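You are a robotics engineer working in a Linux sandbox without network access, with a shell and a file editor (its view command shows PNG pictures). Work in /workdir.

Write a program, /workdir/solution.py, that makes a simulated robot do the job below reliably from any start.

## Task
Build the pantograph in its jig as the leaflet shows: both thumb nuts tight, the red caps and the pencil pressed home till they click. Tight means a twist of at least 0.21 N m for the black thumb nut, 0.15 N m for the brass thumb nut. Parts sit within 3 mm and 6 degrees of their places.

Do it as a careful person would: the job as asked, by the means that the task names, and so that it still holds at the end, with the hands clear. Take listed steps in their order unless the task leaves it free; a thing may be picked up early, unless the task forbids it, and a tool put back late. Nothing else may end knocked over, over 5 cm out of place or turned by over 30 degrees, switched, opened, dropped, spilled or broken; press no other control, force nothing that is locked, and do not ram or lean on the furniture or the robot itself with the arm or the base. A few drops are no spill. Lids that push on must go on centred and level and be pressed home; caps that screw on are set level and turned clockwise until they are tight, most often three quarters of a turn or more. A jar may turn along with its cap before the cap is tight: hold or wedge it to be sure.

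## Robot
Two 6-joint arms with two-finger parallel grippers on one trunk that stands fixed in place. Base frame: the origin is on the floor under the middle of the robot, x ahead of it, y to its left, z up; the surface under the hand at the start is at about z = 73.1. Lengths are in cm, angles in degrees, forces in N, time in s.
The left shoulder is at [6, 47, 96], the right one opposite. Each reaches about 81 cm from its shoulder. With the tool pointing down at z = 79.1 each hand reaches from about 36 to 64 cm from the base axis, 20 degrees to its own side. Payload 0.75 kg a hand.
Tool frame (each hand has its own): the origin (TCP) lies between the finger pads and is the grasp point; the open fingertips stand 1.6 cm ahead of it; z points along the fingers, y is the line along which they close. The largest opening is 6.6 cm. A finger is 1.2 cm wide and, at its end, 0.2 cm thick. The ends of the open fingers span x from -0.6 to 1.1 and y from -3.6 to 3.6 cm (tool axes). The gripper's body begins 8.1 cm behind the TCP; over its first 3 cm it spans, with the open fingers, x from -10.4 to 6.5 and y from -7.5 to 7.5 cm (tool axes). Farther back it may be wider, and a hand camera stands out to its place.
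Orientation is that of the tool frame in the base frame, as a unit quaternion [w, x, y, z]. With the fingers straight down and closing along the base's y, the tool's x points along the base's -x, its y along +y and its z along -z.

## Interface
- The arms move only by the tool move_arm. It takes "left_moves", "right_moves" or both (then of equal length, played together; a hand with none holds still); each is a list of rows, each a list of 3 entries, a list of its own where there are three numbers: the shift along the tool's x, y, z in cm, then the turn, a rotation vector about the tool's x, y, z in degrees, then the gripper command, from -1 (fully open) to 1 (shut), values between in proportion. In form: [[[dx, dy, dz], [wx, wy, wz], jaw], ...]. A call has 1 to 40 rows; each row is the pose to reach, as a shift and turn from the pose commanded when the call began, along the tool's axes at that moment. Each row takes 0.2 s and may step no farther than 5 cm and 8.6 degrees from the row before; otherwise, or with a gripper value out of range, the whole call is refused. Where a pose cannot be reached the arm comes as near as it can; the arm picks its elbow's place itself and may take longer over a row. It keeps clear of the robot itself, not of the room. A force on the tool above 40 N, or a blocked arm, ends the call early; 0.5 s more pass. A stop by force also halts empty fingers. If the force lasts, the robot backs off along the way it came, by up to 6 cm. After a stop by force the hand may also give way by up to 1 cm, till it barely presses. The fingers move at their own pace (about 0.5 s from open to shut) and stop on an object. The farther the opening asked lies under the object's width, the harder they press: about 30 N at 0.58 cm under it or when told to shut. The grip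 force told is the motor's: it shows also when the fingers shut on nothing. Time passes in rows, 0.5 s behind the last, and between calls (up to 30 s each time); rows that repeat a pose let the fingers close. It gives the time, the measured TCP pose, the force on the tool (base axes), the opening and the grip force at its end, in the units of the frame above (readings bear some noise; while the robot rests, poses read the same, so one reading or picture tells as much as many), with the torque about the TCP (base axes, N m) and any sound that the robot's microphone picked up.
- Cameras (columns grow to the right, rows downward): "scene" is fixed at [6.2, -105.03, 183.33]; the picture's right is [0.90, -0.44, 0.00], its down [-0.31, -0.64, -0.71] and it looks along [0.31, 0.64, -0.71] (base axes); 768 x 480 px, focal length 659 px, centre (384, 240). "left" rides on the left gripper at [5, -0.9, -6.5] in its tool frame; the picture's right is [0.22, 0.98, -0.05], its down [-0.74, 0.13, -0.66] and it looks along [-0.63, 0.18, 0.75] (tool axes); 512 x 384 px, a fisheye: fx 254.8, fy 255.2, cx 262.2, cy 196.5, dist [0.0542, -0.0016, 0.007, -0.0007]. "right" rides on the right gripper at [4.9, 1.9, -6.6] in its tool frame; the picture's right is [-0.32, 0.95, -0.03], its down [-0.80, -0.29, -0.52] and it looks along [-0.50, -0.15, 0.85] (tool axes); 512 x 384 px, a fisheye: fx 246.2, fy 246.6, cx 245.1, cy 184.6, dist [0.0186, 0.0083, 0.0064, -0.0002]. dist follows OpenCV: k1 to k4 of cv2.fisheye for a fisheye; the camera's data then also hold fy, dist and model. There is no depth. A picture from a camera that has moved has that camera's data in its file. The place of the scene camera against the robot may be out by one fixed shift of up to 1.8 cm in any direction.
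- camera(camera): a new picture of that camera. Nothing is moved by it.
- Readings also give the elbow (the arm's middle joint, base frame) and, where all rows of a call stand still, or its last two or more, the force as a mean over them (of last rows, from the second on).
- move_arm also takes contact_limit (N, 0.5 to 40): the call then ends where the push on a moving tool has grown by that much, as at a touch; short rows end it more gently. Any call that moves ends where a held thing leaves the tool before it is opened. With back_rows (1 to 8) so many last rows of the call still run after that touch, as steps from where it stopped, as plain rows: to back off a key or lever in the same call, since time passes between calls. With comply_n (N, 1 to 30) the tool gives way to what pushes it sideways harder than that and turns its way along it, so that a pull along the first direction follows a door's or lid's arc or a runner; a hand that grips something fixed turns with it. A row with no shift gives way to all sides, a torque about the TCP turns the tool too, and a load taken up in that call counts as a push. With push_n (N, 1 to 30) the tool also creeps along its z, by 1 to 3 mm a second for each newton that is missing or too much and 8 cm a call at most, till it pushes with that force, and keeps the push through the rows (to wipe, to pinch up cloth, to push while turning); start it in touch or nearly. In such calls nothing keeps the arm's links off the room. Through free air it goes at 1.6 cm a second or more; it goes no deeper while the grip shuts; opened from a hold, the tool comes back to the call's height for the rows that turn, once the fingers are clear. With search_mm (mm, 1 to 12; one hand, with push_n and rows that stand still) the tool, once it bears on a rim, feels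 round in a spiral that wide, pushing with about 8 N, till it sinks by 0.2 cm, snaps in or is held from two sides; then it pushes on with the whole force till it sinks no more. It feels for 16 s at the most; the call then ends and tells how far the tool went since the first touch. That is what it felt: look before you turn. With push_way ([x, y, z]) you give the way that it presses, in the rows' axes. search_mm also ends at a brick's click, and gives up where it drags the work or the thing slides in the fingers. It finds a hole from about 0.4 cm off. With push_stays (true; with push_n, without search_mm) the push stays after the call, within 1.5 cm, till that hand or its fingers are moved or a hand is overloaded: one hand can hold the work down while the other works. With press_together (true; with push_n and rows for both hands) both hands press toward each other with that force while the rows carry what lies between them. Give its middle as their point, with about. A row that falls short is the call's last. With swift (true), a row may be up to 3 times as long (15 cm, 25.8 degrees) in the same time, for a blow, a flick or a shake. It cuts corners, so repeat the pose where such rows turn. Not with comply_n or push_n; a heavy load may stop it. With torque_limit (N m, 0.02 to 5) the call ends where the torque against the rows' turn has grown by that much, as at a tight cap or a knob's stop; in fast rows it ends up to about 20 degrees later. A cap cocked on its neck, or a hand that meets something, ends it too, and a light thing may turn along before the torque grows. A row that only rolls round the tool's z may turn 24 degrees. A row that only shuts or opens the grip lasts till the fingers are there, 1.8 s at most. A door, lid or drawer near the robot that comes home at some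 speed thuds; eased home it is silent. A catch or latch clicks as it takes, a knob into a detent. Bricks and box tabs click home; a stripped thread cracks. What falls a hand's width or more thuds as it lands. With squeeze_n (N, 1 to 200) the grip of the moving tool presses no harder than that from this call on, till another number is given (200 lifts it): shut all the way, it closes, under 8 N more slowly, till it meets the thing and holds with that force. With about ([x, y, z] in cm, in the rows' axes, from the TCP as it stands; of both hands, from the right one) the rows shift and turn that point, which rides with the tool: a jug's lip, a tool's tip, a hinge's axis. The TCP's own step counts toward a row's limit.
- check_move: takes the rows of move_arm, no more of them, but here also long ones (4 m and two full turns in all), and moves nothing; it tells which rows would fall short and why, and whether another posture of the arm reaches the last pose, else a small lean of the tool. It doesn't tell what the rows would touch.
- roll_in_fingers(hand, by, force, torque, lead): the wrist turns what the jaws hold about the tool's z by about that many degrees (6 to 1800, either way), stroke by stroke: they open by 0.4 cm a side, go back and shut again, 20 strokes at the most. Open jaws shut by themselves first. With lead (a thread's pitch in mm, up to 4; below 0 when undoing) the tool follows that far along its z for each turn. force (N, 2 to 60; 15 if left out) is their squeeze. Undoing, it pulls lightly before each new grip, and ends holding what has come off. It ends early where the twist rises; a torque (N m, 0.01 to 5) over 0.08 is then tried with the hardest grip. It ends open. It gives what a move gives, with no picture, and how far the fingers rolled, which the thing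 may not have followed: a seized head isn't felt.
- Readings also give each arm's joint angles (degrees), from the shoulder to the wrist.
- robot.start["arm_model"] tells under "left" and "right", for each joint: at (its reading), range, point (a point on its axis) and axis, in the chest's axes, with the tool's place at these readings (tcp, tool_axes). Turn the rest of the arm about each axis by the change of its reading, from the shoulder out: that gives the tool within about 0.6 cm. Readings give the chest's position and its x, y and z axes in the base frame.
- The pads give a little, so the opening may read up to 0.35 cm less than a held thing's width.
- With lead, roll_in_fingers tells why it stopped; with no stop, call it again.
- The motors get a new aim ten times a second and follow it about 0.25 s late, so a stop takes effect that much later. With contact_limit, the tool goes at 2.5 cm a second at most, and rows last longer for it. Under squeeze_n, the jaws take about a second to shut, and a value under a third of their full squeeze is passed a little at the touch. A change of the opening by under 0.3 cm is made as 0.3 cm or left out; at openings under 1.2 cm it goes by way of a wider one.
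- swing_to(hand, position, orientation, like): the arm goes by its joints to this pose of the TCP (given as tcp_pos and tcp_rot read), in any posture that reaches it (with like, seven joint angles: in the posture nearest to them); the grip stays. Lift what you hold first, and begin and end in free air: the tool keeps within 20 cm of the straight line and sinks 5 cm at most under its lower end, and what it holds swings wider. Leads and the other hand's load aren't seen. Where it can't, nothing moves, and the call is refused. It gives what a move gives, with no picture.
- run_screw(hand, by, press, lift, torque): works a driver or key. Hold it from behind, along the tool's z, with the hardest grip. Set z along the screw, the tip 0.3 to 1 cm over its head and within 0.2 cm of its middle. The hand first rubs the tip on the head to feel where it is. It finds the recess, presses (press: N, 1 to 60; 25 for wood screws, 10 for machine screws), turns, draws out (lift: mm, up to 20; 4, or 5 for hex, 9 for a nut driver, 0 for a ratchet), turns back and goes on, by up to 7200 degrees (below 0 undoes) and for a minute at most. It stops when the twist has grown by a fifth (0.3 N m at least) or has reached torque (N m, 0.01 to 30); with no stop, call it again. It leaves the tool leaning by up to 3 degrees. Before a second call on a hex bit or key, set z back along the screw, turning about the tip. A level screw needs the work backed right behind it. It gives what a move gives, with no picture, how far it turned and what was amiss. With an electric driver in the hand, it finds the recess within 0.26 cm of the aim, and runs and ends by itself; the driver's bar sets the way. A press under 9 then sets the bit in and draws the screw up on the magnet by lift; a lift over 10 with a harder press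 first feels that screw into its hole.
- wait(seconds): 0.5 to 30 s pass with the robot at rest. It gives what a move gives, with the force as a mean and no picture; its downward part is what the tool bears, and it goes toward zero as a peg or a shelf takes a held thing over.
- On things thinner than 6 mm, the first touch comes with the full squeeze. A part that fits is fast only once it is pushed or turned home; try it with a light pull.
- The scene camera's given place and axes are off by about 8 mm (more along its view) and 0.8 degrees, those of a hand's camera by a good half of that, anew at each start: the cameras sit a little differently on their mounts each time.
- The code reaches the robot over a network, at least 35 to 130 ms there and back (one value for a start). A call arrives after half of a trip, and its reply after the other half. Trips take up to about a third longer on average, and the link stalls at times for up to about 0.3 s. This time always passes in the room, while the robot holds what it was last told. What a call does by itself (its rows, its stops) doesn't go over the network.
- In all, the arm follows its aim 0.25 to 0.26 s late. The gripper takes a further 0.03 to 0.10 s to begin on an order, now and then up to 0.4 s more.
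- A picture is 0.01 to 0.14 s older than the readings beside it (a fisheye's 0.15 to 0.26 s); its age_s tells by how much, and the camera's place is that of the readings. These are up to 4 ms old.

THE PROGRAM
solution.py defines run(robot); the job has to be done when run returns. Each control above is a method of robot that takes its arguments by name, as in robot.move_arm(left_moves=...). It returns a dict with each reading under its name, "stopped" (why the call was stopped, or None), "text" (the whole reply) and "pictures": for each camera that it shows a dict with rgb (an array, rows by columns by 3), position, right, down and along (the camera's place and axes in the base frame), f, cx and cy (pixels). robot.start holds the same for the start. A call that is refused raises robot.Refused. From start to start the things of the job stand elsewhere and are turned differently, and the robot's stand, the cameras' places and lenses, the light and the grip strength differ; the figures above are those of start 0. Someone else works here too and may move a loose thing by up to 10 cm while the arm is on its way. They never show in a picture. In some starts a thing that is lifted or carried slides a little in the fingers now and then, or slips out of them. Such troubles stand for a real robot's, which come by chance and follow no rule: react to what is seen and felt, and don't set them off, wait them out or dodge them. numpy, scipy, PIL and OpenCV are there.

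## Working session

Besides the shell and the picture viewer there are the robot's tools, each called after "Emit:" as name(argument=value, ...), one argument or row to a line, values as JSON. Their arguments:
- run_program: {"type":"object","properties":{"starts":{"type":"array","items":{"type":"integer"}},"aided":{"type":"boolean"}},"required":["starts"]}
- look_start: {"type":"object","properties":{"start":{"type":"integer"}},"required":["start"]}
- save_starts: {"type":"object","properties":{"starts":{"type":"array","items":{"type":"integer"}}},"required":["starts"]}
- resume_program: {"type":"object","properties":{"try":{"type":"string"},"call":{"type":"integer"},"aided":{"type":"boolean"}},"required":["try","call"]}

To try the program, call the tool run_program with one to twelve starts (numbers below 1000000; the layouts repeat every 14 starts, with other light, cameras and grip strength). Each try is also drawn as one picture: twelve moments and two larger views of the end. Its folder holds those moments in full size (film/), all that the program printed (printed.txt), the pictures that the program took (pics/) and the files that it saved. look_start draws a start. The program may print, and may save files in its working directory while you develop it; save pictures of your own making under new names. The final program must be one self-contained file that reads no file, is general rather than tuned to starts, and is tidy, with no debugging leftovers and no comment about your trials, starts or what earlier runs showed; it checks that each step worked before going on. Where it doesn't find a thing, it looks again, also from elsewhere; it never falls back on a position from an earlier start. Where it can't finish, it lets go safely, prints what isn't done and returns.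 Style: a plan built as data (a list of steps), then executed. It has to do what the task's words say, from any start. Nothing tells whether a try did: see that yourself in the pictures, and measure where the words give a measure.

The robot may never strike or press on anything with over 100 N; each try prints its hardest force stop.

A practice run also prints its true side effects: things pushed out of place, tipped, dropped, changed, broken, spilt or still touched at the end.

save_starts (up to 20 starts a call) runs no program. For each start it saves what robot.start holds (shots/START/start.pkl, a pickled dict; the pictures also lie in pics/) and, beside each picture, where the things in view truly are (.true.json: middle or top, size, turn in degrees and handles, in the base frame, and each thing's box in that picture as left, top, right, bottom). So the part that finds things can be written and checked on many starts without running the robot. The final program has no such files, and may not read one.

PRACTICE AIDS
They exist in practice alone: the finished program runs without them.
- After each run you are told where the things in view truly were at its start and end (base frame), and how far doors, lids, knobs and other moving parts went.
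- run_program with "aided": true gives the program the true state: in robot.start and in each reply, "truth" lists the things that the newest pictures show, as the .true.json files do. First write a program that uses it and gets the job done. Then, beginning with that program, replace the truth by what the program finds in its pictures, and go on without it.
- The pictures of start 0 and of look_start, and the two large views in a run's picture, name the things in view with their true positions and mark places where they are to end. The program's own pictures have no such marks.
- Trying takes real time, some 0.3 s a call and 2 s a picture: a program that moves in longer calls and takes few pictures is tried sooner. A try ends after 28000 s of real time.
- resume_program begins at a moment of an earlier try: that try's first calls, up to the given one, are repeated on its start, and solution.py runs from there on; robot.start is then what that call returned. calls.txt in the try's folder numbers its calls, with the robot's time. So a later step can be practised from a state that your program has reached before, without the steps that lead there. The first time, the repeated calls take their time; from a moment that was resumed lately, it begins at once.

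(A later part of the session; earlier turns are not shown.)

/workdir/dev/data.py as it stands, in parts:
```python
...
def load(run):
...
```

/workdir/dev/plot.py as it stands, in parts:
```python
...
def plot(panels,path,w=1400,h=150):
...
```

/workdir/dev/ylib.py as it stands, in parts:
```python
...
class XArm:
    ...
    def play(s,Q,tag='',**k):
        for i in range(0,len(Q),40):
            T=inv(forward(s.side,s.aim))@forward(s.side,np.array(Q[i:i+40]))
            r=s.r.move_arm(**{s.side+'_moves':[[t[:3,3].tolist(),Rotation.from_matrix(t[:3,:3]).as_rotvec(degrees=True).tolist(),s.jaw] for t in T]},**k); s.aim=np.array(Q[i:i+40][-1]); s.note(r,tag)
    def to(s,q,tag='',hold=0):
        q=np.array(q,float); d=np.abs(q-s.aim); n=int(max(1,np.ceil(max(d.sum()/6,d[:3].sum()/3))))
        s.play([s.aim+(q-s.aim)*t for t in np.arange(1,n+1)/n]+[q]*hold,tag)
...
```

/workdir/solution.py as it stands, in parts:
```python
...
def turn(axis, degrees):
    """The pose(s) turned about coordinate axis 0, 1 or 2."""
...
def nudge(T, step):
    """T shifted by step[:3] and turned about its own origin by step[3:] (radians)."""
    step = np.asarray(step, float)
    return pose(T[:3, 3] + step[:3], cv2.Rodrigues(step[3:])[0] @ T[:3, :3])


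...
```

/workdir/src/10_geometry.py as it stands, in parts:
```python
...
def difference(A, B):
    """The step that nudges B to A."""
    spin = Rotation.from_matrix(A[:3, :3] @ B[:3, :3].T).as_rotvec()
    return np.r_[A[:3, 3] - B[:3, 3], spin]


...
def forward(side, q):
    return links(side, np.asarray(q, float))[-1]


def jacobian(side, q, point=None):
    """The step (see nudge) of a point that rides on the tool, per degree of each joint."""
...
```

View /workdir/tmp/a.png

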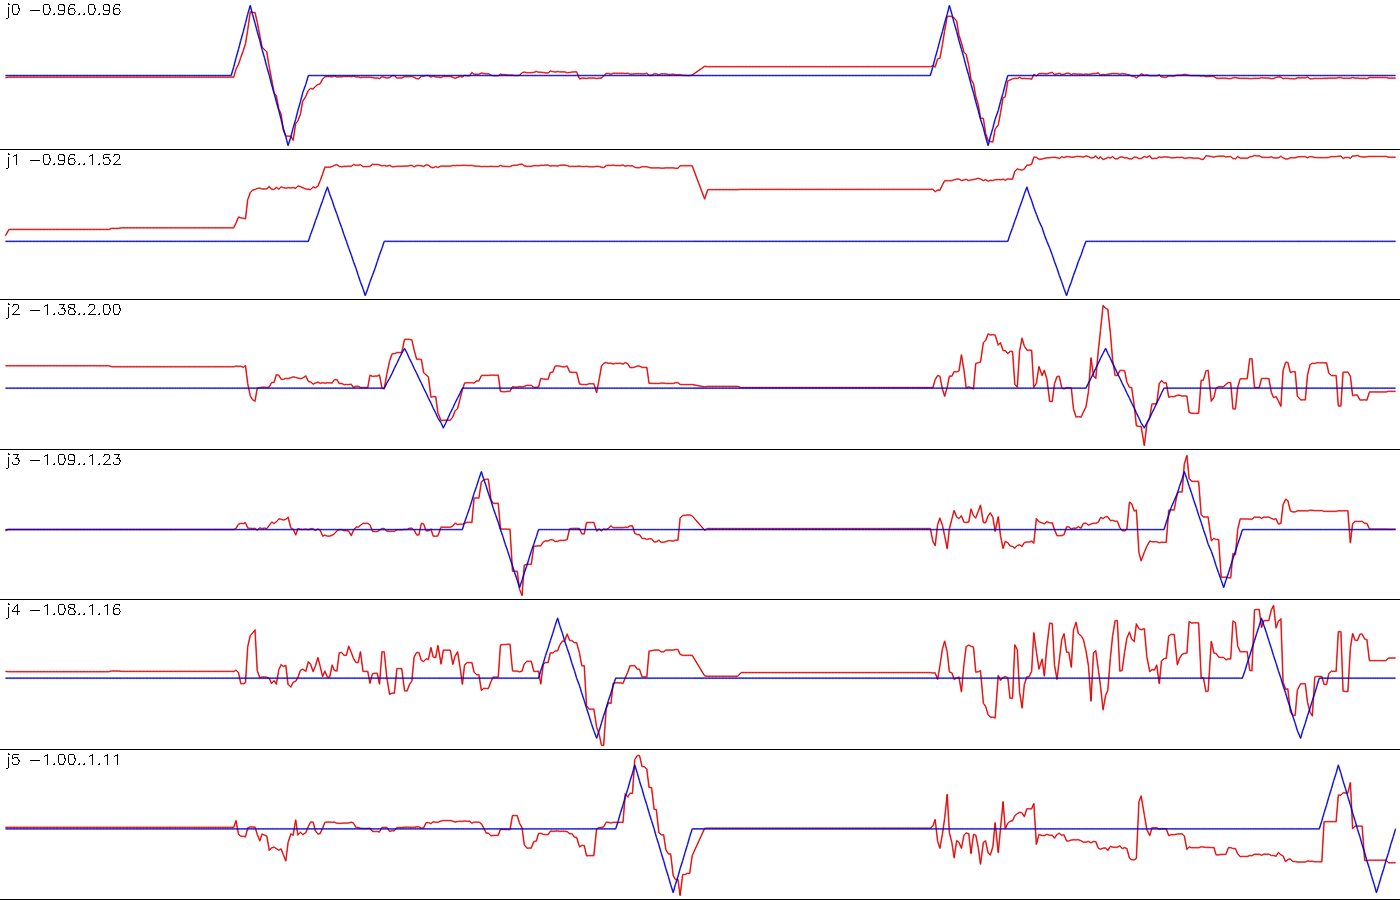

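```bash
cd /workdir/dev; cat ../src/00* ../src/10* > core.py; python3 - <<'E'
import pickle; from core import *
np.set_printoptions(precision=2,suppress=True,linewidth=200)
L=[e for e in pickle.load(open('../runs/010_start25/log.pkl','rb')) if e['tag'] not in('swing','')]
n=len(L)//2
for e in L[n+72:n+100]+L[n+236:n+262]:
    J=np.degrees(jacobian('right',e['q'])); J[:3]/=100; d=difference(forward('right',e['q']),forward('right',e['aim']))
    print(e['tag'],e['t'],e['q']-e['aim'],'tau',J.T@e['F'],'mm',d[:3]*10)
print(e['text'])
E
```

```text
still 301.8 [0.12 0.92 0.01 0.02 0.09 0.01] tau [0.01 0.27 1.59 0.02 1.37 0.01] mm [ -2.11   0.19 -11.93]
still 302.5 [0.12 0.92 0.01 0.02 0.09 0.01] tau [-0.5  -0.33  1.22 -0.02  1.23  0.07] mm [ -2.11   0.19 -11.93]
still 303.3 [0.12 0.92 0.01 0.02 0.09 0.01] tau [-0.27  0.3   1.64  0.05  1.41  0.08] mm [ -2.11   0.19 -11.93]
still 304.0 [0.12 0.92 0.01 0.02 0.09 0.01] tau [0.11 0.32 1.65 0.1  1.42 0.06] mm [ -2.11   0.19 -11.93]
j0 304.8 [ 0.01  0.92  0.01 -0.19  0.08  0.04] tau [0.26 0.07 0.59 0.1  0.53 0.03] mm [ -0.86  -1.16 -11.92]
j0 305.5 [-0.12  0.88  0.2  -0.27  0.09  0.14] tau [-0.04 -2.61 -2.46  0.04 -1.27  0.03] mm [ -0.02  -2.92 -12.84]
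j0 306.3 [-0.13  0.91  0.3   0.08 -0.02 -0.19] tau [ 0.33  0.26  0.73  0.03  0.52 -0.02] mm [ -0.54  -2.5  -13.73]
j0 307.0 [-0.24  0.91  0.29  0.19  0.19 -0.29] tau [-0.08  1.19  2.72 -0.02  2.08  0.  ] mm [ -0.1   -3.68 -14.05]
j0 307.8 [-0.18  1.   -0.02  0.08  0.47 -0.08] tau [-0.86  1.23  3.29 -0.1   2.64  0.02] mm [ -0.34  -3.18 -13.53]
j0 308.5 [-0.11  1.07 -0.2  -0.1   0.59  0.15] tau [-0.52 -0.04  0.96 -0.04  0.97  0.04] mm [ -0.59  -2.7  -13.45]
j0 309.3 [-0.03  1.08  0.02 -0.32  0.42  0.52] tau [ 0.55 -1.55 -1.79  0.12 -1.02  0.02] mm [ -1.1   -2.51 -14.67]
j0 310.0 [-0.15  1.07  0.29  0.01  0.1  -0.06] tau [-0.73 -2.24 -2.2  -0.21 -1.16 -0.05] mm [ -0.63  -3.09 -15.97]
j0 310.8 [-0.03  1.08  0.29  0.18  0.08 -0.21] tau [ 0.12 -0.43 -0.09 -0.    0.11 -0.02] mm [ -1.86  -1.72 -15.95]
j0 311.5 [ 0.07  1.09  0.4   0.32 -0.02 -0.44] tau [ 0.06 -1.78 -2.22 -0.02 -1.36 -0.03] mm [ -3.04  -0.62 -16.74]
j0 312.3 [ 0.14  1.1   0.39  0.21  0.   -0.18] tau [-0.1  -0.65  0.05  0.03  0.32  0.01] mm [ -3.51  -0.15 -16.86]
j0 313.0 [ 0.08  1.1   0.41  0.19  0.02 -0.2 ] tau [-0.18 -1.39 -1.67 -0.05 -0.99  0.  ] mm [ -2.99  -0.88 -17.06]
j0 313.8 [ 0.09  1.08  0.8   0.23 -0.22 -0.29] tau [-0.5  -0.2  -0.39 -0.13 -0.23 -0.02] mm [ -3.61  -1.14 -19.15]
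j0 314.6 [ 0.08  1.09  0.43  0.12  0.23 -0.09] tau [0.37 1.84 3.51 0.11 2.59 0.03] mm [ -3.34  -1.31 -17.47]
j0 315.3 [ 0.17  1.1   0.    0.12  0.51 -0.06] tau [0.12 0.51 1.95 0.05 1.67 0.03] mm [ -3.63  -0.06 -15.06]
j0 316.1 [ 0.14  1.08  0.03  0.13  0.53 -0.07] tau [ 0.25  0.76  1.38  0.04  1.04 -0.  ] mm [ -3.46  -0.4  -15.07]
j0 316.8 [ 0.07  1.09  0.01  0.34  0.51 -0.37] tau [ 0.08 -0.86 -0.21 -0.03  0.2  -0.03] mm [ -3.12  -0.6  -14.97]
j0 317.6 [ 0.12  1.1  -0.02  0.23  0.5  -0.08] tau [-0.01 -1.72 -1.04  0.05 -0.24  0.03] mm [ -3.34  -0.21 -14.86]
j0 318.3 [ 0.07  1.1   0.6   0.19  0.1  -0.09] tau [ 0.13 -1.24 -1.96 -0.01 -1.31 -0.02] mm [ -3.6   -1.38 -18.65]
j0 319.1 [ 0.08  1.12  0.61  0.3   0.1  -0.28] tau [-0.44 -0.79 -1.1  -0.13 -0.69 -0.04] mm [ -3.86  -1.2  -18.94]
j0 319.8 [ 0.01  1.1   0.63  0.4   0.12 -0.53] tau [ 0.22  1.79  3.13  0.01  2.23 -0.01] mm [ -3.54  -1.69 -18.95]
j0 320.7 [ 0.13  1.08  1.1   0.12 -0.4  -0.2 ] tau [ 0.45 -1.67 -2.52  0.14 -1.67  0.05] mm [ -4.23  -1.17 -20.96]
j0 321.4 [ 0.05  1.09  1.15  0.11 -0.45 -0.18] tau [ 0.3  -0.12 -0.06  0.02 -0.   -0.02] mm [ -3.56  -2.   -21.38]
j0 322.2 [ 0.07  1.07  1.31  0.23 -0.58 -0.36] tau [-0.13 -1.46 -2.41 -0.05 -1.63 -0.01] mm [ -4.01  -1.72 -21.98]
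j5 427.3 [-0.04  1.48  0.61  0.31  0.03 -0.62] tau [ 0.07 -0.41 -1.18 -0.02 -0.9  -0.02] mm [ -3.15  -2.57 -23.38]
j5 428.0 [-0.04  1.48  0.61  0.3  -0.1  -0.13] tau [-0.48 -0.51 -1.53 -0.08 -1.18 -0.01] mm [ -2.89  -2.34 -23.05]
j5 428.8 [-0.04  1.48  0.61  0.3  -0.1  -0.25] tau [-0.19 -0.52 -0.37 -0.05 -0.14 -0.04] mm [ -2.89  -2.34 -23.05]
j5 429.5 [-0.04  1.49  0.36  0.3   0.07 -0.37] tau [0.57 1.88 3.11 0.12 2.2  0.01] mm [ -2.64  -2.08 -21.65]
j5 430.3 [-0.04  1.5   0.3   0.3   0.11 -0.49] tau [-0.19  1.71  2.99 -0.01  2.14  0.04] mm [ -2.58  -2.03 -21.46]
j5 431.0 [-0.04  1.5   0.3   0.3   0.11 -0.61] tau [-0.05  1.74  3.06  0.01  2.19  0.03] mm [ -2.58  -2.03 -21.46]
j5 431.8 [-0.04  1.5   0.3   0.3   0.11 -0.73] tau [0.   1.35 2.76 0.03 2.06 0.02] mm [ -2.58  -2.03 -21.46]
j5 432.5 [-0.03  1.51 -0.43  0.31  0.74 -0.45] tau [-0.09  1.64  3.27 -0.09  2.46 -0.05] mm [ -2.1   -1.45 -17.51]
j5 433.3 [-0.03  1.51 -0.43  0.31  0.74 -0.33] tau [ 0.29  1.32  3.   -0.01  2.34 -0.05] mm [ -2.1   -1.45 -17.51]
j5 434.0 [-0.04  1.47  0.38  0.31 -0.21 -0.18] tau [-0.5  -1.59 -2.42 -0.06 -1.63  0.02] mm [ -2.14  -1.63 -20.97]
j5 434.8 [-0.04  1.49  0.39  0.31 -0.21 -0.06] tau [ 0.07 -1.2  -2.09  0.06 -1.52  0.03] mm [ -2.15  -1.64 -21.15]
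j5 435.5 [-0.04  1.49  0.39  0.31 -0.21  0.06] tau [-0.3  -0.8  -1.8  -0.03 -1.39  0.02] mm [ -2.15  -1.64 -21.15]
j5 436.3 [-0.04  1.47  0.29 -0.22  0.48  0.34] tau [0.02 1.62 2.92 0.09 2.11 0.06] mm [ -2.43  -3.49 -21.86]
j5 437.0 [-0.03  1.51 -0.18  0.1   0.71 -0.24] tau [ 0.31  1.51  3.03  0.01  2.29 -0.04] mm [ -2.34  -2.29 -19.35]
j5 437.8 [-0.04  1.51 -0.17  0.14  0.61 -0.08] tau [ 0.15 -1.54 -2.1   0.02 -1.36 -0.01] mm [ -2.16  -2.14 -19.24]
j5 438.5 [-0.04  1.52 -0.17  0.14  0.6   0.04] tau [-0.47 -0.43 -0.21 -0.06 -0.01  0.02] mm [ -2.17  -2.14 -19.33]
j5 439.3 [-0.04  1.5  -0.29  0.13  0.7   0.16] tau [-0.07  1.14  2.82 -0.05  2.23 -0.05] mm [ -2.01  -2.08 -18.45]
j5 440.0 [-0.04  1.5  -0.29  0.13  0.71  0.28] tau [ 0.18 -2.02 -1.99 -0.02 -1.07 -0.03] mm [ -2.01  -2.07 -18.35]
j5 440.8 [-0.04  1.49 -0.28  0.1   0.62 -0.12] tau [-0.39 -0.45 -0.08 -0.02  0.19  0.04] mm [ -1.82  -1.99 -18.17]
j5 441.5 [-0.04  1.5  -0.29  0.1   0.62  0.  ] tau [ 0.85 -0.7  -0.28  0.21  0.09  0.04] mm [ -1.75  -2.01 -18.17]
j5 442.3 [-0.03  1.5  -0.09  0.01  0.28  0.13] tau [-0.24 -1.86 -2.24 -0.01 -1.36  0.04] mm [ -1.58  -1.87 -18.93]
j5 443.0 [-0.03  1.5  -0.09  0.01  0.28  0.25] tau [-0.19 -1.31 -1.16  0.06 -0.56  0.09] mm [ -1.58  -1.87 -18.93]
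j5 443.8 [-0.03  1.5  -0.09  0.01  0.28  0.37] tau [-0.27 -0.45 -0.76 -0.03 -0.52  0.02] mm [ -1.58  -1.87 -18.93]
j5 444.5 [-0.03  1.5  -0.09  0.01  0.28  0.49] tau [ 0.08 -0.24 -0.37  0.08 -0.28  0.06] mm [ -1.58  -1.87 -18.93]
j5 445.3 [-0.03  1.5  -0.09  0.01  0.28  0.37] tau [ 0.62 -0.05 -0.18  0.16 -0.17  0.02] mm [ -1.58  -1.87 -18.93]
j5 446.0 [-0.03  1.5  -0.09  0.01  0.28  0.25] tau [-0.34 -0.75 -0.57 -0.03 -0.27  0.02] mm [ -1.58  -1.87 -18.93]
clock: 446.0
left_tcp_pos: [47.18, 39.66, 104.24]
left_tcp_rot: [0.195, 0.086, 0.977, -0.018]
left_force: [6.7, -1.6, 2.4]
left_ft_torque: [0.1, 0.17, 0.03]
left_grip_width: 6.6
left_grasp_force: 0.1
left_joint angles: [10.1, -3.0, 0.0, 99.9, 0.1, 60.6, 0.0]
left_elbow: [10.3, 46.2, 126.3]
right_tcp_pos: [59.58, 1.2, 87.42]
right_tcp_rot: [0.338, -0.337, 0.869, 0.128]
right_force: [0.9, 0.2, 0.9]
right_ft_torque: [0.04, -0.01, -0.01]
right_grip_width: 6.6
right_grasp_force: 0.1
right_joint angles: [42.0, 59.5, 0.0, 37.9, 0.0, 40.3, -0.5]
right_elbow: [27.49, -27.7, 106.09]
right joints allow a turn about the tool's z of: [170.0, -170.0]
chest position: [0.0, 0.0, 96.0]
chest axes: [[1.0, 0.0, 0.0], [0.0, 1.0, 0.0], [0.0, 0.0, 1.0]]
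```

```bash
cd /workdir/dev; cat > x6.py <<'E'
def main(robot):
    b=XArm(robot,'left',(-10,-5,100,0,60,0.)); a=XArm(robot,'right'); I=np.eye(6)
    q=np.array([42,50,45,0,45,0.]); a.to(q-[0,12,0,0,0,0]); a.to(q,'arrive')
    p=q+[.37,.21,.43,.61,.29,.77]
    for i in range(10): a.to(q+I[0]*5*(i%2),'A')
    for i in range(10): a.to(p+I[0]*5.3*(i%2),'B')
    for i in range(10): a.to(p+I[5]*.001*(i%2),'C')
    for i in range(10): a.to(p+I[0]*.12*(i%2),'D')
    for i in range(10): a.to(p+I[0]*.12*(i%2),'E',3)
    for i in range(10): a.play([p+I[0],p],'F')
    for i in range(10): a.to(p+I[0]*1.3*(i%2),'H')
    for i in range(16): a=XArm(robot,'right',p+I[0]*.12*i)
    for i in range(16): a.play([p+I[0]*.12*(14-i)],'I',contact_limit=30)
    for i in range(80): a.play([p+I[5]*.05*i],'J')
    for i in range(80): a.play([p+I[5]*.05*(79-i)],'K')
E
cat ../src/00* ../src/10* ylib.py x6.py > ../solution.py
```

```text
(no output)
```

Emit:
run_program(
  starts=[25],
  aided=true,
)

```text
start 25: the program ran to its end; ended at 225 s after 267 calls; force stops 0; side effects: none; picture: runs/011_start25/film.png
truly, at the start (base frame, cm): anchor block middle [52.0, -32.8, 74.5], turned -82.0 degrees; tracer pin middle [49.0, -42.7, 74.8], turned 95.0 degrees; pivot pin middle [37.2, -33.4, 74.8], turned 135.0 degrees; pivot pin middle [39.7, -38.0, 74.8], turned -46.0 degrees; pivot pin middle [39.6, -43.3, 74.8], turned 36.0 degrees; anchor bar middle [71.9, 31.9, 74.3], turned 178.0 degrees; pencil bar middle [70.8, 28.1, 75.0], turned 178.0 degrees; short bar middle [65.7, 23.2, 74.3], turned -8.0 degrees; short bar middle [64.5, 18.9, 74.3], turned -15.0 degrees; black thumb nut middle [54.9, -38.8, 73.8], turned -80.0 degrees; brass thumb nut middle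 [48.3, -38.5, 73.8], turned 26.0 degrees; pivot cap middle [41.4, -33.6, 73.8], turned -92.0 degrees; pivot cap middle [43.3, -39.3, 73.8], turned 64.0 degrees; pivot cap middle [43.1, -44.1, 73.8], turned -60.0 degrees; green pencil middle [55.3, -42.1, 77.7], turned -175.0 degrees; parts board middle [46.5, -37.0, 75.0], turned -85.0 degrees
truly, at the end (base frame, cm): anchor block middle [52.0, -32.8, 74.5], turned -82.0 degrees; tracer pin middle [49.0, -42.7, 74.8], turned 95.0 degrees; pivot pin middle [37.2, -33.4, 74.8], turned 135.0 degrees; pivot pin middle [39.7, -38.0, 74.8], turned -46.0 degrees; pivot pin middle [39.6, -43.3, 74.8], turned 36.0 degrees; anchor bar middle [71.9, 31.9, 74.3], turned 178.0 degrees; pencil bar middle [70.8, 28.1, 75.0], turned 178.0 degrees; short bar middle [65.7, 23.2, 74.3], turned -8.0 degrees; short bar middle [64.5, 18.9, 74.3], turned -15.0 degrees; brass thumb nut middle [48.3, -38.5, 73.8], turned 26.0 degrees; pivot cap middle [41.4, -33.6, 73.8], turned -92.0 degrees; pivot cap middle [43.3, -39.3, 73.8], turned 64.0 degrees; pivot cap middle [43.1, -44.1, 73.8], turned -60.0 degrees; green pencil middle [55.3, -42.1, 77.7], turned -175.0 degrees; leaflet middle [80.6, -9.1, 86.2], turned -104.0 degrees; parts board middle [72.4, 25.5, 73.3], turned -91.0 degrees
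```

```bash
cd /workdir/dev; python3 - <<'E'
import pickle; from plot import *
np.set_printoptions(precision=2,suppress=True,linewidth=200)
L=pickle.load(open('../runs/011_start25/log.pkl','rb'))[3:]
Q=np.array([e['q']-e['aim'] for i,e in enumerate(L)]); t=np.arange(len(L))
plot([(f'j{j}',[(t,Q[:,j]),(t,0*t)]) for j in range(6)],'../tmp/a.png')
for e in L[:72]:
    if e['tag'] in 'ABDH': print(e['tag'],e['q']-e['aim'])
E
```

```text
 [-0.07  0.22  1.1  -0.27  0.47  0.22]
A [ 0.01  0.4   1.   -0.09 -0.09  0.13]
A [-0.05  0.47  0.7   0.01  0.07  0.09]
A [ 0.08  0.68  0.61  0.3   0.22 -0.18]
A [-0.22  0.65  1.22  0.11 -0.16 -0.25]
A [-0.2   0.84  0.23  0.19  0.35 -0.5 ]
A [-0.26  0.8   0.85  0.23 -0.29 -0.19]
A [-0.02  0.84  1.11  0.23 -0.6  -0.28]
A [-0.16  0.79  1.    0.18 -0.32 -0.2 ]
A [ 0.12  1.07 -0.08  0.13  0.42  0.03]
A [ 0.07  1.03 -0.01 -0.17  0.42  0.14]
B [ 0.22  0.97 -0.52 -0.    0.33 -0.27]
B [-0.01  1.03  0.3  -0.03  0.04  0.26]
B [ 0.25  1.05  1.37 -0.03 -0.58  0.03]
B [-0.04  1.04  2.   -0.17 -0.85  0.21]
B [ 0.33  1.07  1.97 -0.14 -0.52 -0.06]
B [ 0.09  1.02  0.64 -0.11  0.42  0.44]
B [ 0.26  1.06  0.48 -0.19  0.44  0.15]
B [-0.17  1.02 -0.32  0.11  0.74 -0.04]
B [ 0.34  1.06 -0.4  -0.04  0.55  0.15]
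B [-0.12  1.02 -0.33  0.2   0.62 -0.06]
D [ 0.03  1.06 -0.81  0.21  1.03 -0.03]
D [-0.09  1.07 -0.8   0.21  1.03 -0.03]
D [ 0.03  1.08 -0.8   0.21  1.02 -0.03]
D [-0.09  1.09 -0.8   0.19  0.91 -0.04]
D [ 0.02  1.09 -0.79  0.21  0.8  -0.04]
D [-0.1   1.09 -0.79  0.21  0.8  -0.04]
D [ 0.02  1.08 -0.7   0.19  0.73 -0.14]
D [-0.12  1.09 -0.39  0.21  0.55 -0.15]
D [-0.01  1.1  -0.38  0.21  0.55 -0.15]
D [-0.13  1.1  -0.38  0.21  0.55 -0.15]
H [ 0.12  1.06  0.32  0.12  0.34 -0.24]
H [-0.05  1.07  0.29  0.02  0.33  0.06]
H [ 0.1   1.09  0.28  0.12  0.31 -0.24]
H [-0.19  1.06  0.3   0.1   0.34 -0.07]
H [ 0.2   1.08  0.29  0.09  0.32 -0.14]
H [-0.23  1.09  0.27  0.08  0.39 -0.05]
H [-0.01  1.09  0.4   0.2   0.41 -0.28]
H [-0.19  1.06  0.49 -0.08  0.11 -0.03]
H [ 0.02  1.09  0.18 -0.01  0.43 -0.07]
H [-0.15  1.08  0.17  0.01  0.42 -0.04]
```

View /workdir/tmp/a.png

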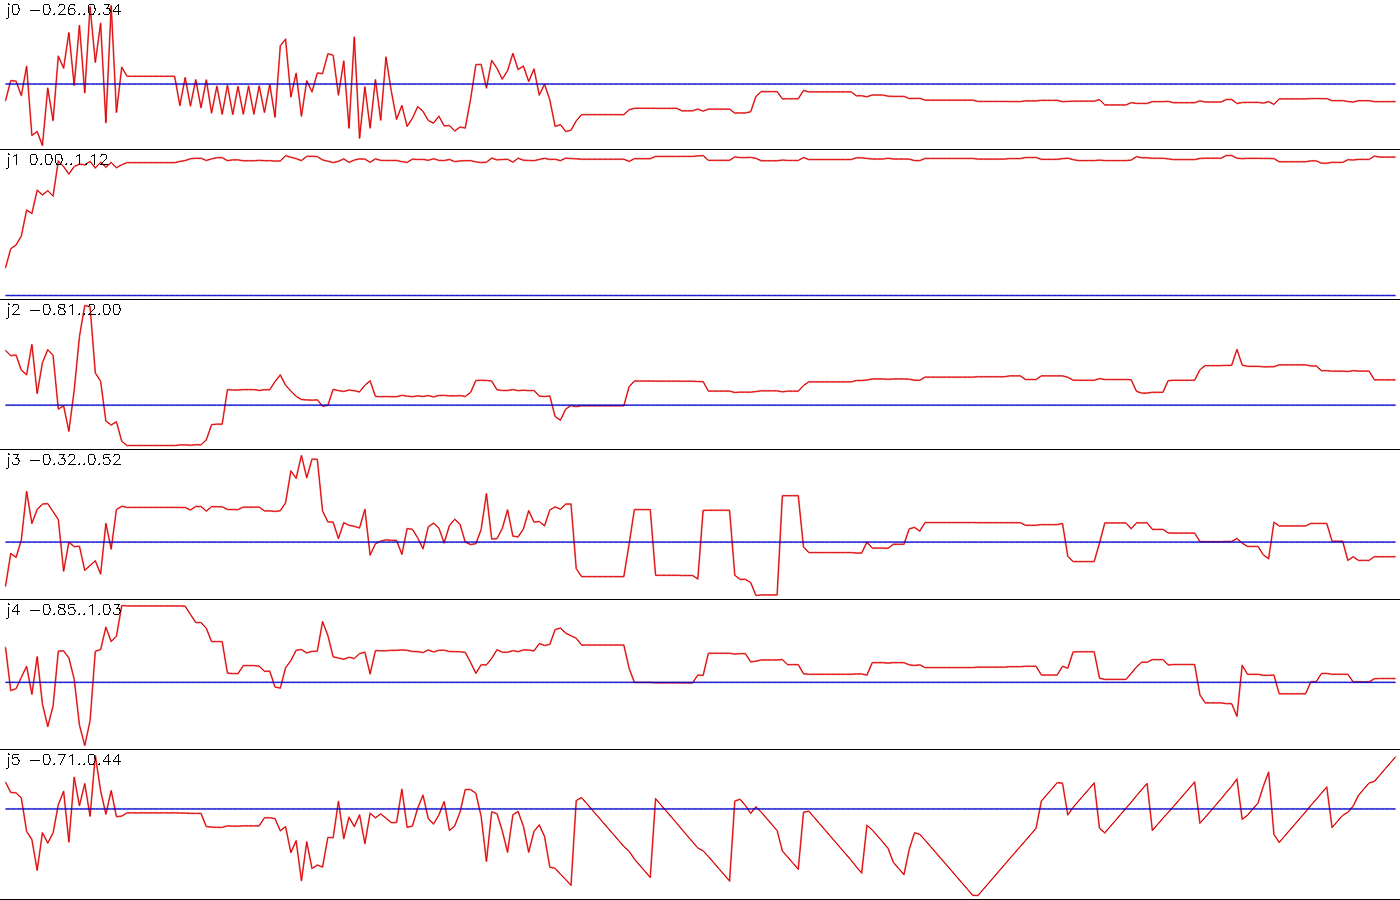

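```bash
cd /workdir/dev; cat > x6.py <<'E'
def main(robot):
    b=XArm(robot,'left',(-10,-5,100,0,60,0.)); a=XArm(robot,'right'); I=np.eye(6)
    for q in([45.3,50.2,60.4,.6,65.2,10.7],[42.3,58.2,38.1,3.4,40.3,.2]):
        q=np.array(q,float); XArm(robot,'right',q-[0,12,0,0,0,0]); XArm(robot,'right',q)
        for i in range(12): XArm(robot,'right',q+I[0]*5.3*(i%2))
        for j in range(6):
            for k in list(range(1,7))+list(range(5,-7,-1))+list(range(-5,1)): XArm(robot,'right',q+I[j]*k*.2)
E
cat ../src/00* ../src/10* ylib.py x6.py > ../solution.py
```

```text
(no output)
```

Emit:
run_program(
  starts=[25],
  aided=true,
)

```text
start 25: the program ran to its end; ended at 244 s after 318 calls; force stops 0; side effects: none; picture: runs/012_start25/film.png
truly, at the start (base frame, cm): anchor block middle [52.0, -32.8, 74.5], turned -82.0 degrees; tracer pin middle [49.0, -42.7, 74.8], turned 95.0 degrees; pivot pin middle [37.2, -33.4, 74.8], turned 135.0 degrees; pivot pin middle [39.7, -38.0, 74.8], turned -46.0 degrees; pivot pin middle [39.6, -43.3, 74.8], turned 36.0 degrees; anchor bar middle [71.9, 31.9, 74.3], turned 178.0 degrees; pencil bar middle [70.8, 28.1, 75.0], turned 178.0 degrees; short bar middle [65.7, 23.2, 74.3], turned -8.0 degrees; short bar middle [64.5, 18.9, 74.3], turned -15.0 degrees; black thumb nut middle [54.9, -38.8, 73.8], turned -80.0 degrees; brass thumb nut middle [48.3, -38.5, 73.8], turned 26.0 degrees; pivot cap middle [41.4, -33.6, 73.8], turned -92.0 degrees; pivot cap middle [43.3, -39.3, 73.8], turned 64.0 degrees; pivot cap middle [43.1, -44.1, 73.8], turned -60.0 degrees; green pencil middle [55.3, -42.1, 77.7], turned -175.0 degrees; parts board middle [46.5, -37.0, 75.0], turned -85.0 degrees
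truly, at the end (base frame, cm): anchor block middle [52.0, -32.8, 74.5], turned -82.0 degrees; tracer pin middle [49.0, -42.7, 74.8], turned 95.0 degrees; pivot pin middle [37.2, -33.4, 74.8], turned 135.0 degrees; pivot pin middle [39.7, -38.0, 74.8], turned -46.0 degrees; pivot pin middle [39.6, -43.3, 74.8], turned 36.0 degrees; anchor bar middle [71.9, 31.9, 74.3], turned 178.0 degrees; pencil bar middle [70.8, 28.1, 75.0], turned 178.0 degrees; short bar middle [65.7, 23.2, 74.3], turned -8.0 degrees; short bar middle [64.5, 18.9, 74.3], turned -15.0 degrees; brass thumb nut middle [48.3, -38.5, 73.8], turned 26.0 degrees; pivot cap middle [41.4, -33.6, 73.8], turned -92.0 degrees; pivot cap middle [43.3, -39.3, 73.8], turned 64.0 degrees; pivot cap middle [43.1, -44.1, 73.8], turned -60.0 degrees; green pencil middle [55.3, -42.1, 77.7], turned -175.0 degrees; leaflet middle [80.6, -9.1, 86.2], turned -104.0 degrees; parts board middle [72.4, 25.5, 73.3], turned -91.0 degrees
```

```bash
cd /workdir/dev; python3 - <<'E'
import pickle; from plot import *
np.set_printoptions(precision=2,suppress=True,linewidth=200)
L=pickle.load(open('../runs/012_start25/log.pkl','rb'))[2:]; n=len(L)//2; L=L[1:n]+L[n+1:]
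Q=np.array([e['q']-e['aim'] for i,e in enumerate(L)]); t=np.arange(len(L))
plot([(f'j{j}',[(t,Q[:,j]),(t,0*t)]) for j in range(6)],'../tmp/a.png',h=120)
E
```

```text
(no output)
```

View /workdir/tmp/a.png

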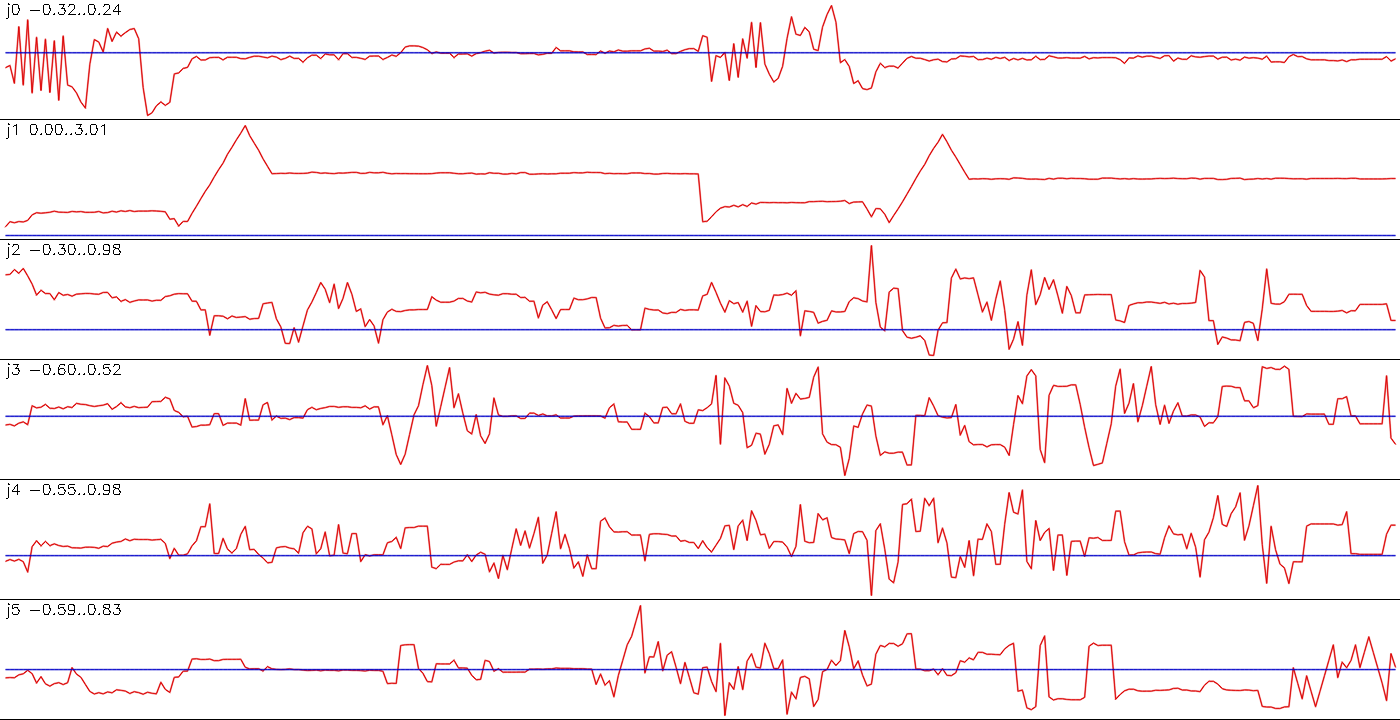

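```bash
cd /workdir/dev; cat > x6.py <<'E'
def main(robot):
    b=XArm(robot,'left',(-10,-5,100,0,60,0.)); a=XArm(robot,'right'); I=np.eye(6); rng=np.random.default_rng(1)
    W=np.array([1,1,1,3,3,3.])
    for q in([40.3,30.2,100.4,.6,50.2,10.7],[45.3,50.2,60.4,.6,65.2,10.7],[42.3,60.2,38.1,0,40.3,.2],[42.3,68.2,16.1,0,30.3,.2]):
        q=np.array(q,float); a.to(a.aim-I[1]*8); a.to(q-I[1]*8); a.to(q-I[1]*.5); T0=forward('right',a.q)
        for mode in range(3):
          for k in range(4):
            T=nudge(T0,np.r_[rng.normal(size=3)*.2,0,0,0]); E=[]
            for i in range(8):
                d=difference(T,forward('right',a.q)); J=np.delete(jacobian('right',a.q),1,1)
                e=np.insert(np.linalg.lstsq(J*W[:,None],d*W,rcond=None)[0],1,0)
                aim=a.aim+e*(1 if i==0 else .6); aim[1]=a.q[1]-2+(.15*(-1)**i if mode else 0)
                if mode==2: a=XArm(robot,'right',aim)
                else: a.play([aim],'fine')
                E.append(turn(2,-q[0])[:3,:3]@difference(forward('right',a.q),T)[:3]*10)
            print(q[2],mode,' | '.join(' '.join('%4.1f'%v for v in r) for r in np.array(E).T))
E
cat ../src/00* ../src/10* ylib.py x6.py > ../solution.py
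```

```text
(no output)
```

Emit:
run_program(
  starts=[25],
  aided=true,
)

```text
start 25: the program ran to its end; ended at 322 s after 398 calls; force stops 0; side effects: none; picture: runs/013_start25/film.png
truly, at the start (base frame, cm): anchor block middle [52.0, -32.8, 74.5], turned -82.0 degrees; tracer pin middle [49.0, -42.7, 74.8], turned 95.0 degrees; pivot pin middle [37.2, -33.4, 74.8], turned 135.0 degrees; pivot pin middle [39.7, -38.0, 74.8], turned -46.0 degrees; pivot pin middle [39.6, -43.3, 74.8], turned 36.0 degrees; anchor bar middle [71.9, 31.9, 74.3], turned 178.0 degrees; pencil bar middle [70.8, 28.1, 75.0], turned 178.0 degrees; short bar middle [65.7, 23.2, 74.3], turned -8.0 degrees; short bar middle [64.5, 18.9, 74.3], turned -15.0 degrees; black thumb nut middle [54.9, -38.8, 73.8], turned -80.0 degrees; brass thumb nut middle [48.3, -38.5, 73.8], turned 26.0 degrees; pivot cap middle [41.4, -33.6, 73.8], turned -92.0 degrees; pivot cap middle [43.3, -39.3, 73.8], turned 64.0 degrees; pivot cap middle [43.1, -44.1, 73.8], turned -60.0 degrees; green pencil middle [55.3, -42.1, 77.7], turned -175.0 degrees; parts board middle [46.5, -37.0, 75.0], turned -85.0 degrees
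truly, at the end (base frame, cm): anchor block middle [52.0, -32.8, 74.5], turned -82.0 degrees; tracer pin middle [49.0, -42.7, 74.8], turned 95.0 degrees; pivot pin middle [37.2, -33.4, 74.8], turned 135.0 degrees; pivot pin middle [39.7, -38.0, 74.8], turned -46.0 degrees; pivot pin middle [39.6, -43.3, 74.8], turned 36.0 degrees; anchor bar middle [71.9, 31.9, 74.3], turned 178.0 degrees; pencil bar middle [70.8, 28.1, 75.0], turned 178.0 degrees; short bar middle [65.7, 23.2, 74.3], turned -8.0 degrees; short bar middle [64.5, 18.9, 74.3], turned -15.0 degrees; brass thumb nut middle [48.3, -38.5, 73.8], turned 26.0 degrees; pivot cap middle [41.4, -33.6, 73.8], turned -92.0 degrees; pivot cap middle [43.3, -39.3, 73.8], turned 64.0 degrees; pivot cap middle [43.1, -44.1, 73.8], turned -60.0 degrees; green pencil middle [55.3, -42.1, 77.7], turned -175.0 degrees; leaflet middle [80.6, -9.1, 86.2], turned -104.0 degrees; parts board middle [72.4, 25.5, 73.3], turned -91.0 degrees
4  2.1
38.1 1  0.9 -0.5  0.2 -0.3 -1.9 -2.1 -0.4  0.0 | -0.5 -0.5 -0.3 -0.2  0.3  1.5  2.0  0.6 |  0.9  1.5  1.6 -2.6 -5.4 -5.6 -1.1  0.9
38.1 1  1.4  1.2  0.6  0.1 -1.8 -2.1  0.3 -0.3 | -0.8 -0.7 -1.5  0.2  0.3 -0.1 -0.2 -0.2 |  3.0  2.5  1.9  1.3 -4.8 -4.7  0.6  0.2
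38.1 1  1.7  1.2  0.9  0.0 -0.7 -0.7  0.1  0.6 | -1.9 -1.2  0.6  1.4  1.5  1.5 -0.0  0.1 |  5.7  3.4  2.1  0.0 -1.9 -0.8  1.3  1.7
38.1 2  0.4 -1.2 -1.4 -0.8 -0.5  0.9  1.6  0.9 | -0.3 -1.8 -2.1 -1.0 -0.9  0.0  0.5  0.4 | -1.7 -3.3 -3.4 -1.4 -1.2  3.6  3.9  2.4
38.1 2 -0.4 -2.4 -0.3  1.2  1.0  0.6  0.6 -1.0 |  2.4  1.3  0.7  0.5  0.1  0.1 -0.6 -0.5 | -4.4 -6.1  0.6  7.0  1.2  0.2  0.0 -2.9
38.1 2 -0.7  0.8  0.2 -0.6 -0.3  1.0  0.4 -0.6 | -3.3 -0.5 -0.1  0.2  0.1  0.2  0.5  0.8 |  1.0  2.3 -0.8  0.8  1.0  1.4 -1.7 -2.9
38.1 2  0.6  0.4 -0.7 -1.1 -0.9  0.2  0.6 -0.0 |  1.7  0.7 -0.5 -0.9 -1.0  0.1  0.3  0.3 |  2.5  1.7 -1.1 -1.4 -1.4 -0.3 -0.5 -1.1
16.1 0  0.1 -2.5 -2.0 -1.2 -0.5 -0.5 -0.1 -0.5 |  2.0 -0.7 -2.4 -0.2  0.7  0.8 -0.4  1.1 |  9.7 -33.6 -19.2 -2.8 10.9 -4.7  7.2  8.3
16.1 0  0.3  0.5 -0.0 -0.3 -1.1 -0.8 -0.6  0.1 | -1.4 -1.7 -1.6 -0.4  0.9  0.9  2.4  0.4 |  4.7 24.2 13.2 -5.2 -6.6 -6.6  4.7 15.3
16.1 0  1.2 -0.4  0.1  0.1  0.3 -0.7 -0.7 -0.8 |  0.6 -1.1 -1.3 -0.1 -0.2 -0.1 -0.1  1.3 | 21.0  2.4  9.1  3.1  1.6 -2.1 -2.4 -6.7
16.1 0  0.1 -0.3 -0.8 -0.9  0.1 -0.1  0.8  0.8 |  2.4  0.6 -0.6 -0.8 -2.3 -1.5 -0.7  0.2 | 12.1 -4.1 -6.6 -1.1  2.9  1.6 14.7  9.9
16.1 1 -2.7 -1.9 -0.5 -0.3 -0.5 -0.2  0.0 -0.2 |  2.6  1.2  1.0 -0.1  0.2 -0.8 -1.1 -1.5 | -18.0 -9.0 -1.5  4.1 -5.3  0.7 -0.8 -0.3
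16.1 1 -0.6 -0.3 -1.2 -1.8 -1.5 -0.7  0.4 -0.6 | -0.7 -0.5 -0.5  0.7  0.6  0.7  1.1  1.2 |  8.3  6.8 -6.9 -6.5 -2.5 -0.3  8.7  2.6
16.1 1 -1.6 -0.9 -0.2 -0.5 -0.5 -0.5 -0.1  0.4 |  0.1  0.1  0.9 -0.4 -0.5 -0.4 -0.5 -0.7 | -13.1 -5.4 -0.1 -5.1 -4.0 -2.3 -2.8 13.2
16.1 1  0.2  0.0 -0.0 -0.4 -0.6 -0.3 -1.0 -0.5 |  1.3  1.7  0.6 -0.1 -0.9 -2.3 -1.0 -1.4 |  1.5  1.1 -2.4 -3.1 -6.8 -2.1 -8.5 -2.5
16.1 2  0.1  0.8  0.5  0.1 -0.5 -0.5 -0.1 -0.1 | -0.3  1.2  1.0  1.2  1.7  1.2  0.4 -0.5 | 11.0 10.1  6.7 -0.1 -1.4 -3.2  8.8  5.5
16.1 2 -0.0 -0.5 -0.8  0.2  0.1 -0.2 -0.2  0.2 | -1.6 -2.4 -1.1 -0.2  1.7  1.9  0.2 -0.3 | -4.1 -5.6 -6.4  5.6 -0.8 -1.5 -2.1  3.3
16.1 2 -0.3  0.4  0.2 -0.4 -0.4 -0.5  0.0 -0.4 |  1.5  0.4 -0.1  0.1  0.1 -1.0 -1.2 -0.2 | -2.0  5.1  0.3 -1.8 -5.4 -1.9 -3.5  3.2
16.1 2  0.1 -0.5 -0.5 -1.1 -1.1 -0.3  0.3 -0.7 |  0.6  0.6  1.0 -0.5 -1.9 -1.7 -1.0 -0.2 |  8.3 -0.1 -3.0 -4.3 -4.2  3.7  4.2 -4.6
```

```bash
cd /workdir/dev; head -24 ../runs/013_start25/printed.txt | awk 'NR%2==1'; head -c 1500 ../runs/013_start25/calls.txt | tail -c 700;  python3 - <<'E'
import pickle; from plot import *
np.set_printoptions(precision=2,suppress=True,linewidth=200)
L=[e for e in pickle.load(open('../runs/013_start25/log.pkl','rb'))[2:] if e['tag']]; n=96
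Q=np.array([e['q']-L[i//n*n]['aim'] for i,e in enumerate(L)]); A=np.array([e['aim']-L[i//n*n]['aim'] for i,e in enumerate(L)]); t=np.arange(len(L))
for k in range(4): print((Q-A)[k*n:k*n+64].mean(0),(Q-A)[k*n:k*n+64].std(0),(Q-A)[k*n+64:k*n+96].std(0))
plot([(f'j{j}',[(t[:192],Q[:192,j]),(t[:192],A[:192,j])]) for j in range(6)],'../tmp/a.png',h=130)
E
```

```text
100.4 0 -1.6 -1.2 -1.0 -0.1 -0.1 -0.1 -0.1 -0.1 | -0.5 -0.3  0.5  0.2  0.2  0.2  0.2  0.2 | -1.1 -0.9 -0.7 -0.0 -0.0 -0.0 -0.0  0.0
100.4 0  0.2 -0.0 -0.3 -0.6 -0.6 -0.6  1.1  1.1 |  1.0  1.1  0.3 -0.4 -0.4 -0.4 -1.0 -1.0 |  0.1  0.4  0.4  0.3  0.3  0.2  0.1 -0.1
100.4 1  1.1  3.5  1.3  0.6  0.4  0.4 -1.6 -2.4 |  0.6  0.1 -0.1  0.1  0.1  0.1  0.0  0.0 |  1.9  1.8  0.1 -0.1 -0.1 -0.1 -1.2 -1.3
100.4 1  3.0  2.2 -0.4 -0.8 -0.1 -0.4 -0.3  0.4 | -0.8 -0.4  0.2  1.7  1.7  1.7 -0.5 -0.9 |  0.3  0.2  0.1  0.1  0.1  0.1  0.2  0.2
100.4 2  5.2  2.5  0.2 -0.2 -1.2 -1.0 -0.9 -0.9 |  0.5 -0.6 -0.8 -0.7 -0.6 -0.7 -0.0  0.7 |  2.3  1.1 -0.5 -0.4 -0.4 -0.4 -0.3 -0.3
100.4 2  0.0 -1.0 -1.1 -1.7 -1.8 -0.8  0.7  0.6 |  0.7  0.1 -0.2 -0.2 -0.3 -0.3 -0.5 -0.5 |  1.7 -0.8 -0.9 -1.1 -1.2  0.2  0.6  0.6
60.4 0  1.3  1.4  1.4  0.5  0.9  0.8  0.8 -1.0 |  1.6  1.5  0.3  0.1  0.6 -0.5 -0.5 -0.4 |  1.4  1.8  1.7  1.5  1.1  0.8  0.8 -1.6
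60.4 0 -0.3 -0.2 -0.3  1.6  1.6  0.2  0.2  0.2 | -0.9 -0.9 -0.8 -0.9 -0.6  0.0 -0.0  0.0 | -1.0 -0.9 -0.9  1.9  2.9 -0.5 -0.6 -0.6
60.4 1 -2.9 -1.1 -1.1 -0.1  0.9  1.1  0.9  0.4 | -0.2 -0.2  0.2  0.4  0.2  0.2  0.7  0.8 | -2.5 -1.1 -1.0  0.2  0.3  0.5  1.2  1.1
60.4 1  0.8 -2.0 -2.7 -1.8 -1.4 -0.8  0.2  0.7 |  3.3  2.2 -1.0 -0.9 -0.9 -0.4 -0.3 -0.4 | -1.4 -1.7 -1.7 -1.3 -1.1 -0.6 -0.6 -0.2
60.4 2 -0.7  1.8  2.0  0.3 -0.7 -0.5  0.6 -0.3 | -2.3 -1.9 -0.5 -0.1  0.6  0.2  0.1  0.4 |  1.4  1.5  1.6  0.0 -0.9  0.3 -0.1 -0.0
60.4 2  2.2  2.4  0.1 -1.1 -1.1 -1.6 -1.6 -0.0 |  1.6  1.4  0.6  0.7  0.5 -0.7 -0.8 -0.8 |  2.0  2.0 -0.7 -1.3 -1.3 -1.3 -1.3  1.2
arm
44 39.7 s move_arm
45 40.5 s move_arm
46 41.2 s move_arm
47 42.0 s move_arm
48 42.7 s move_arm
49 43.5 s move_arm
50 44.2 s move_arm
51 45.0 s move_arm
52 45.7 s move_arm
53 46.5 s move_arm
54 47.2 s move_arm
55 48.0 s move_arm
56 48.7 s move_arm
57 49.5 s move_arm
58 50.2 s move_arm
59 51.0 s move_arm
60 51.7 s move_arm
61 52.4 s move_arm
62 53.2 s move_arm
63 53.9 s move_arm
64 54.7 s move_arm
65 55.4 s move_arm
66 56.2 s move_arm
67 56.9 s move_arm
68 57.7 s move_arm
69 58.4 s move_arm
70 59.2 s swing_to
71 59.9 s swing_to
72 60.7 s swing_to
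73 61.4 s swing_to
74 62.2 s swing_to
75 63.0 s swing_to
76 63.7 s swing_to
77 64.5 s swing_to
78 65.2 s swing_to
79 66.0 s swing_to
80 66.7 s sw[-0.04  2.    0.16  0.03  0.05 -0.02] [0.13 0.11 0.35 0.21 0.24 0.24] [0.12 0.15 0.25 0.15 0.21 0.23]
[-0.03  2.    0.31 -0.    0.12 -0.04] [0.12 0.11 0.32 0.1  0.25 0.19] [0.09 0.15 0.23 0.13 0.2  0.14]
[-0.02  2.    0.41  0.03  0.25 -0.04] [0.11 0.11 0.4  0.26 0.3  0.29] [0.12 0.15 0.39 0.25 0.38 0.3 ]
[-0.    1.96  0.76 -0.08  0.04  0.  ] [0.12 0.27 1.61 0.41 0.88 0.46] [0.09 0.16 0.57 0.43 0.42 0.42]
```

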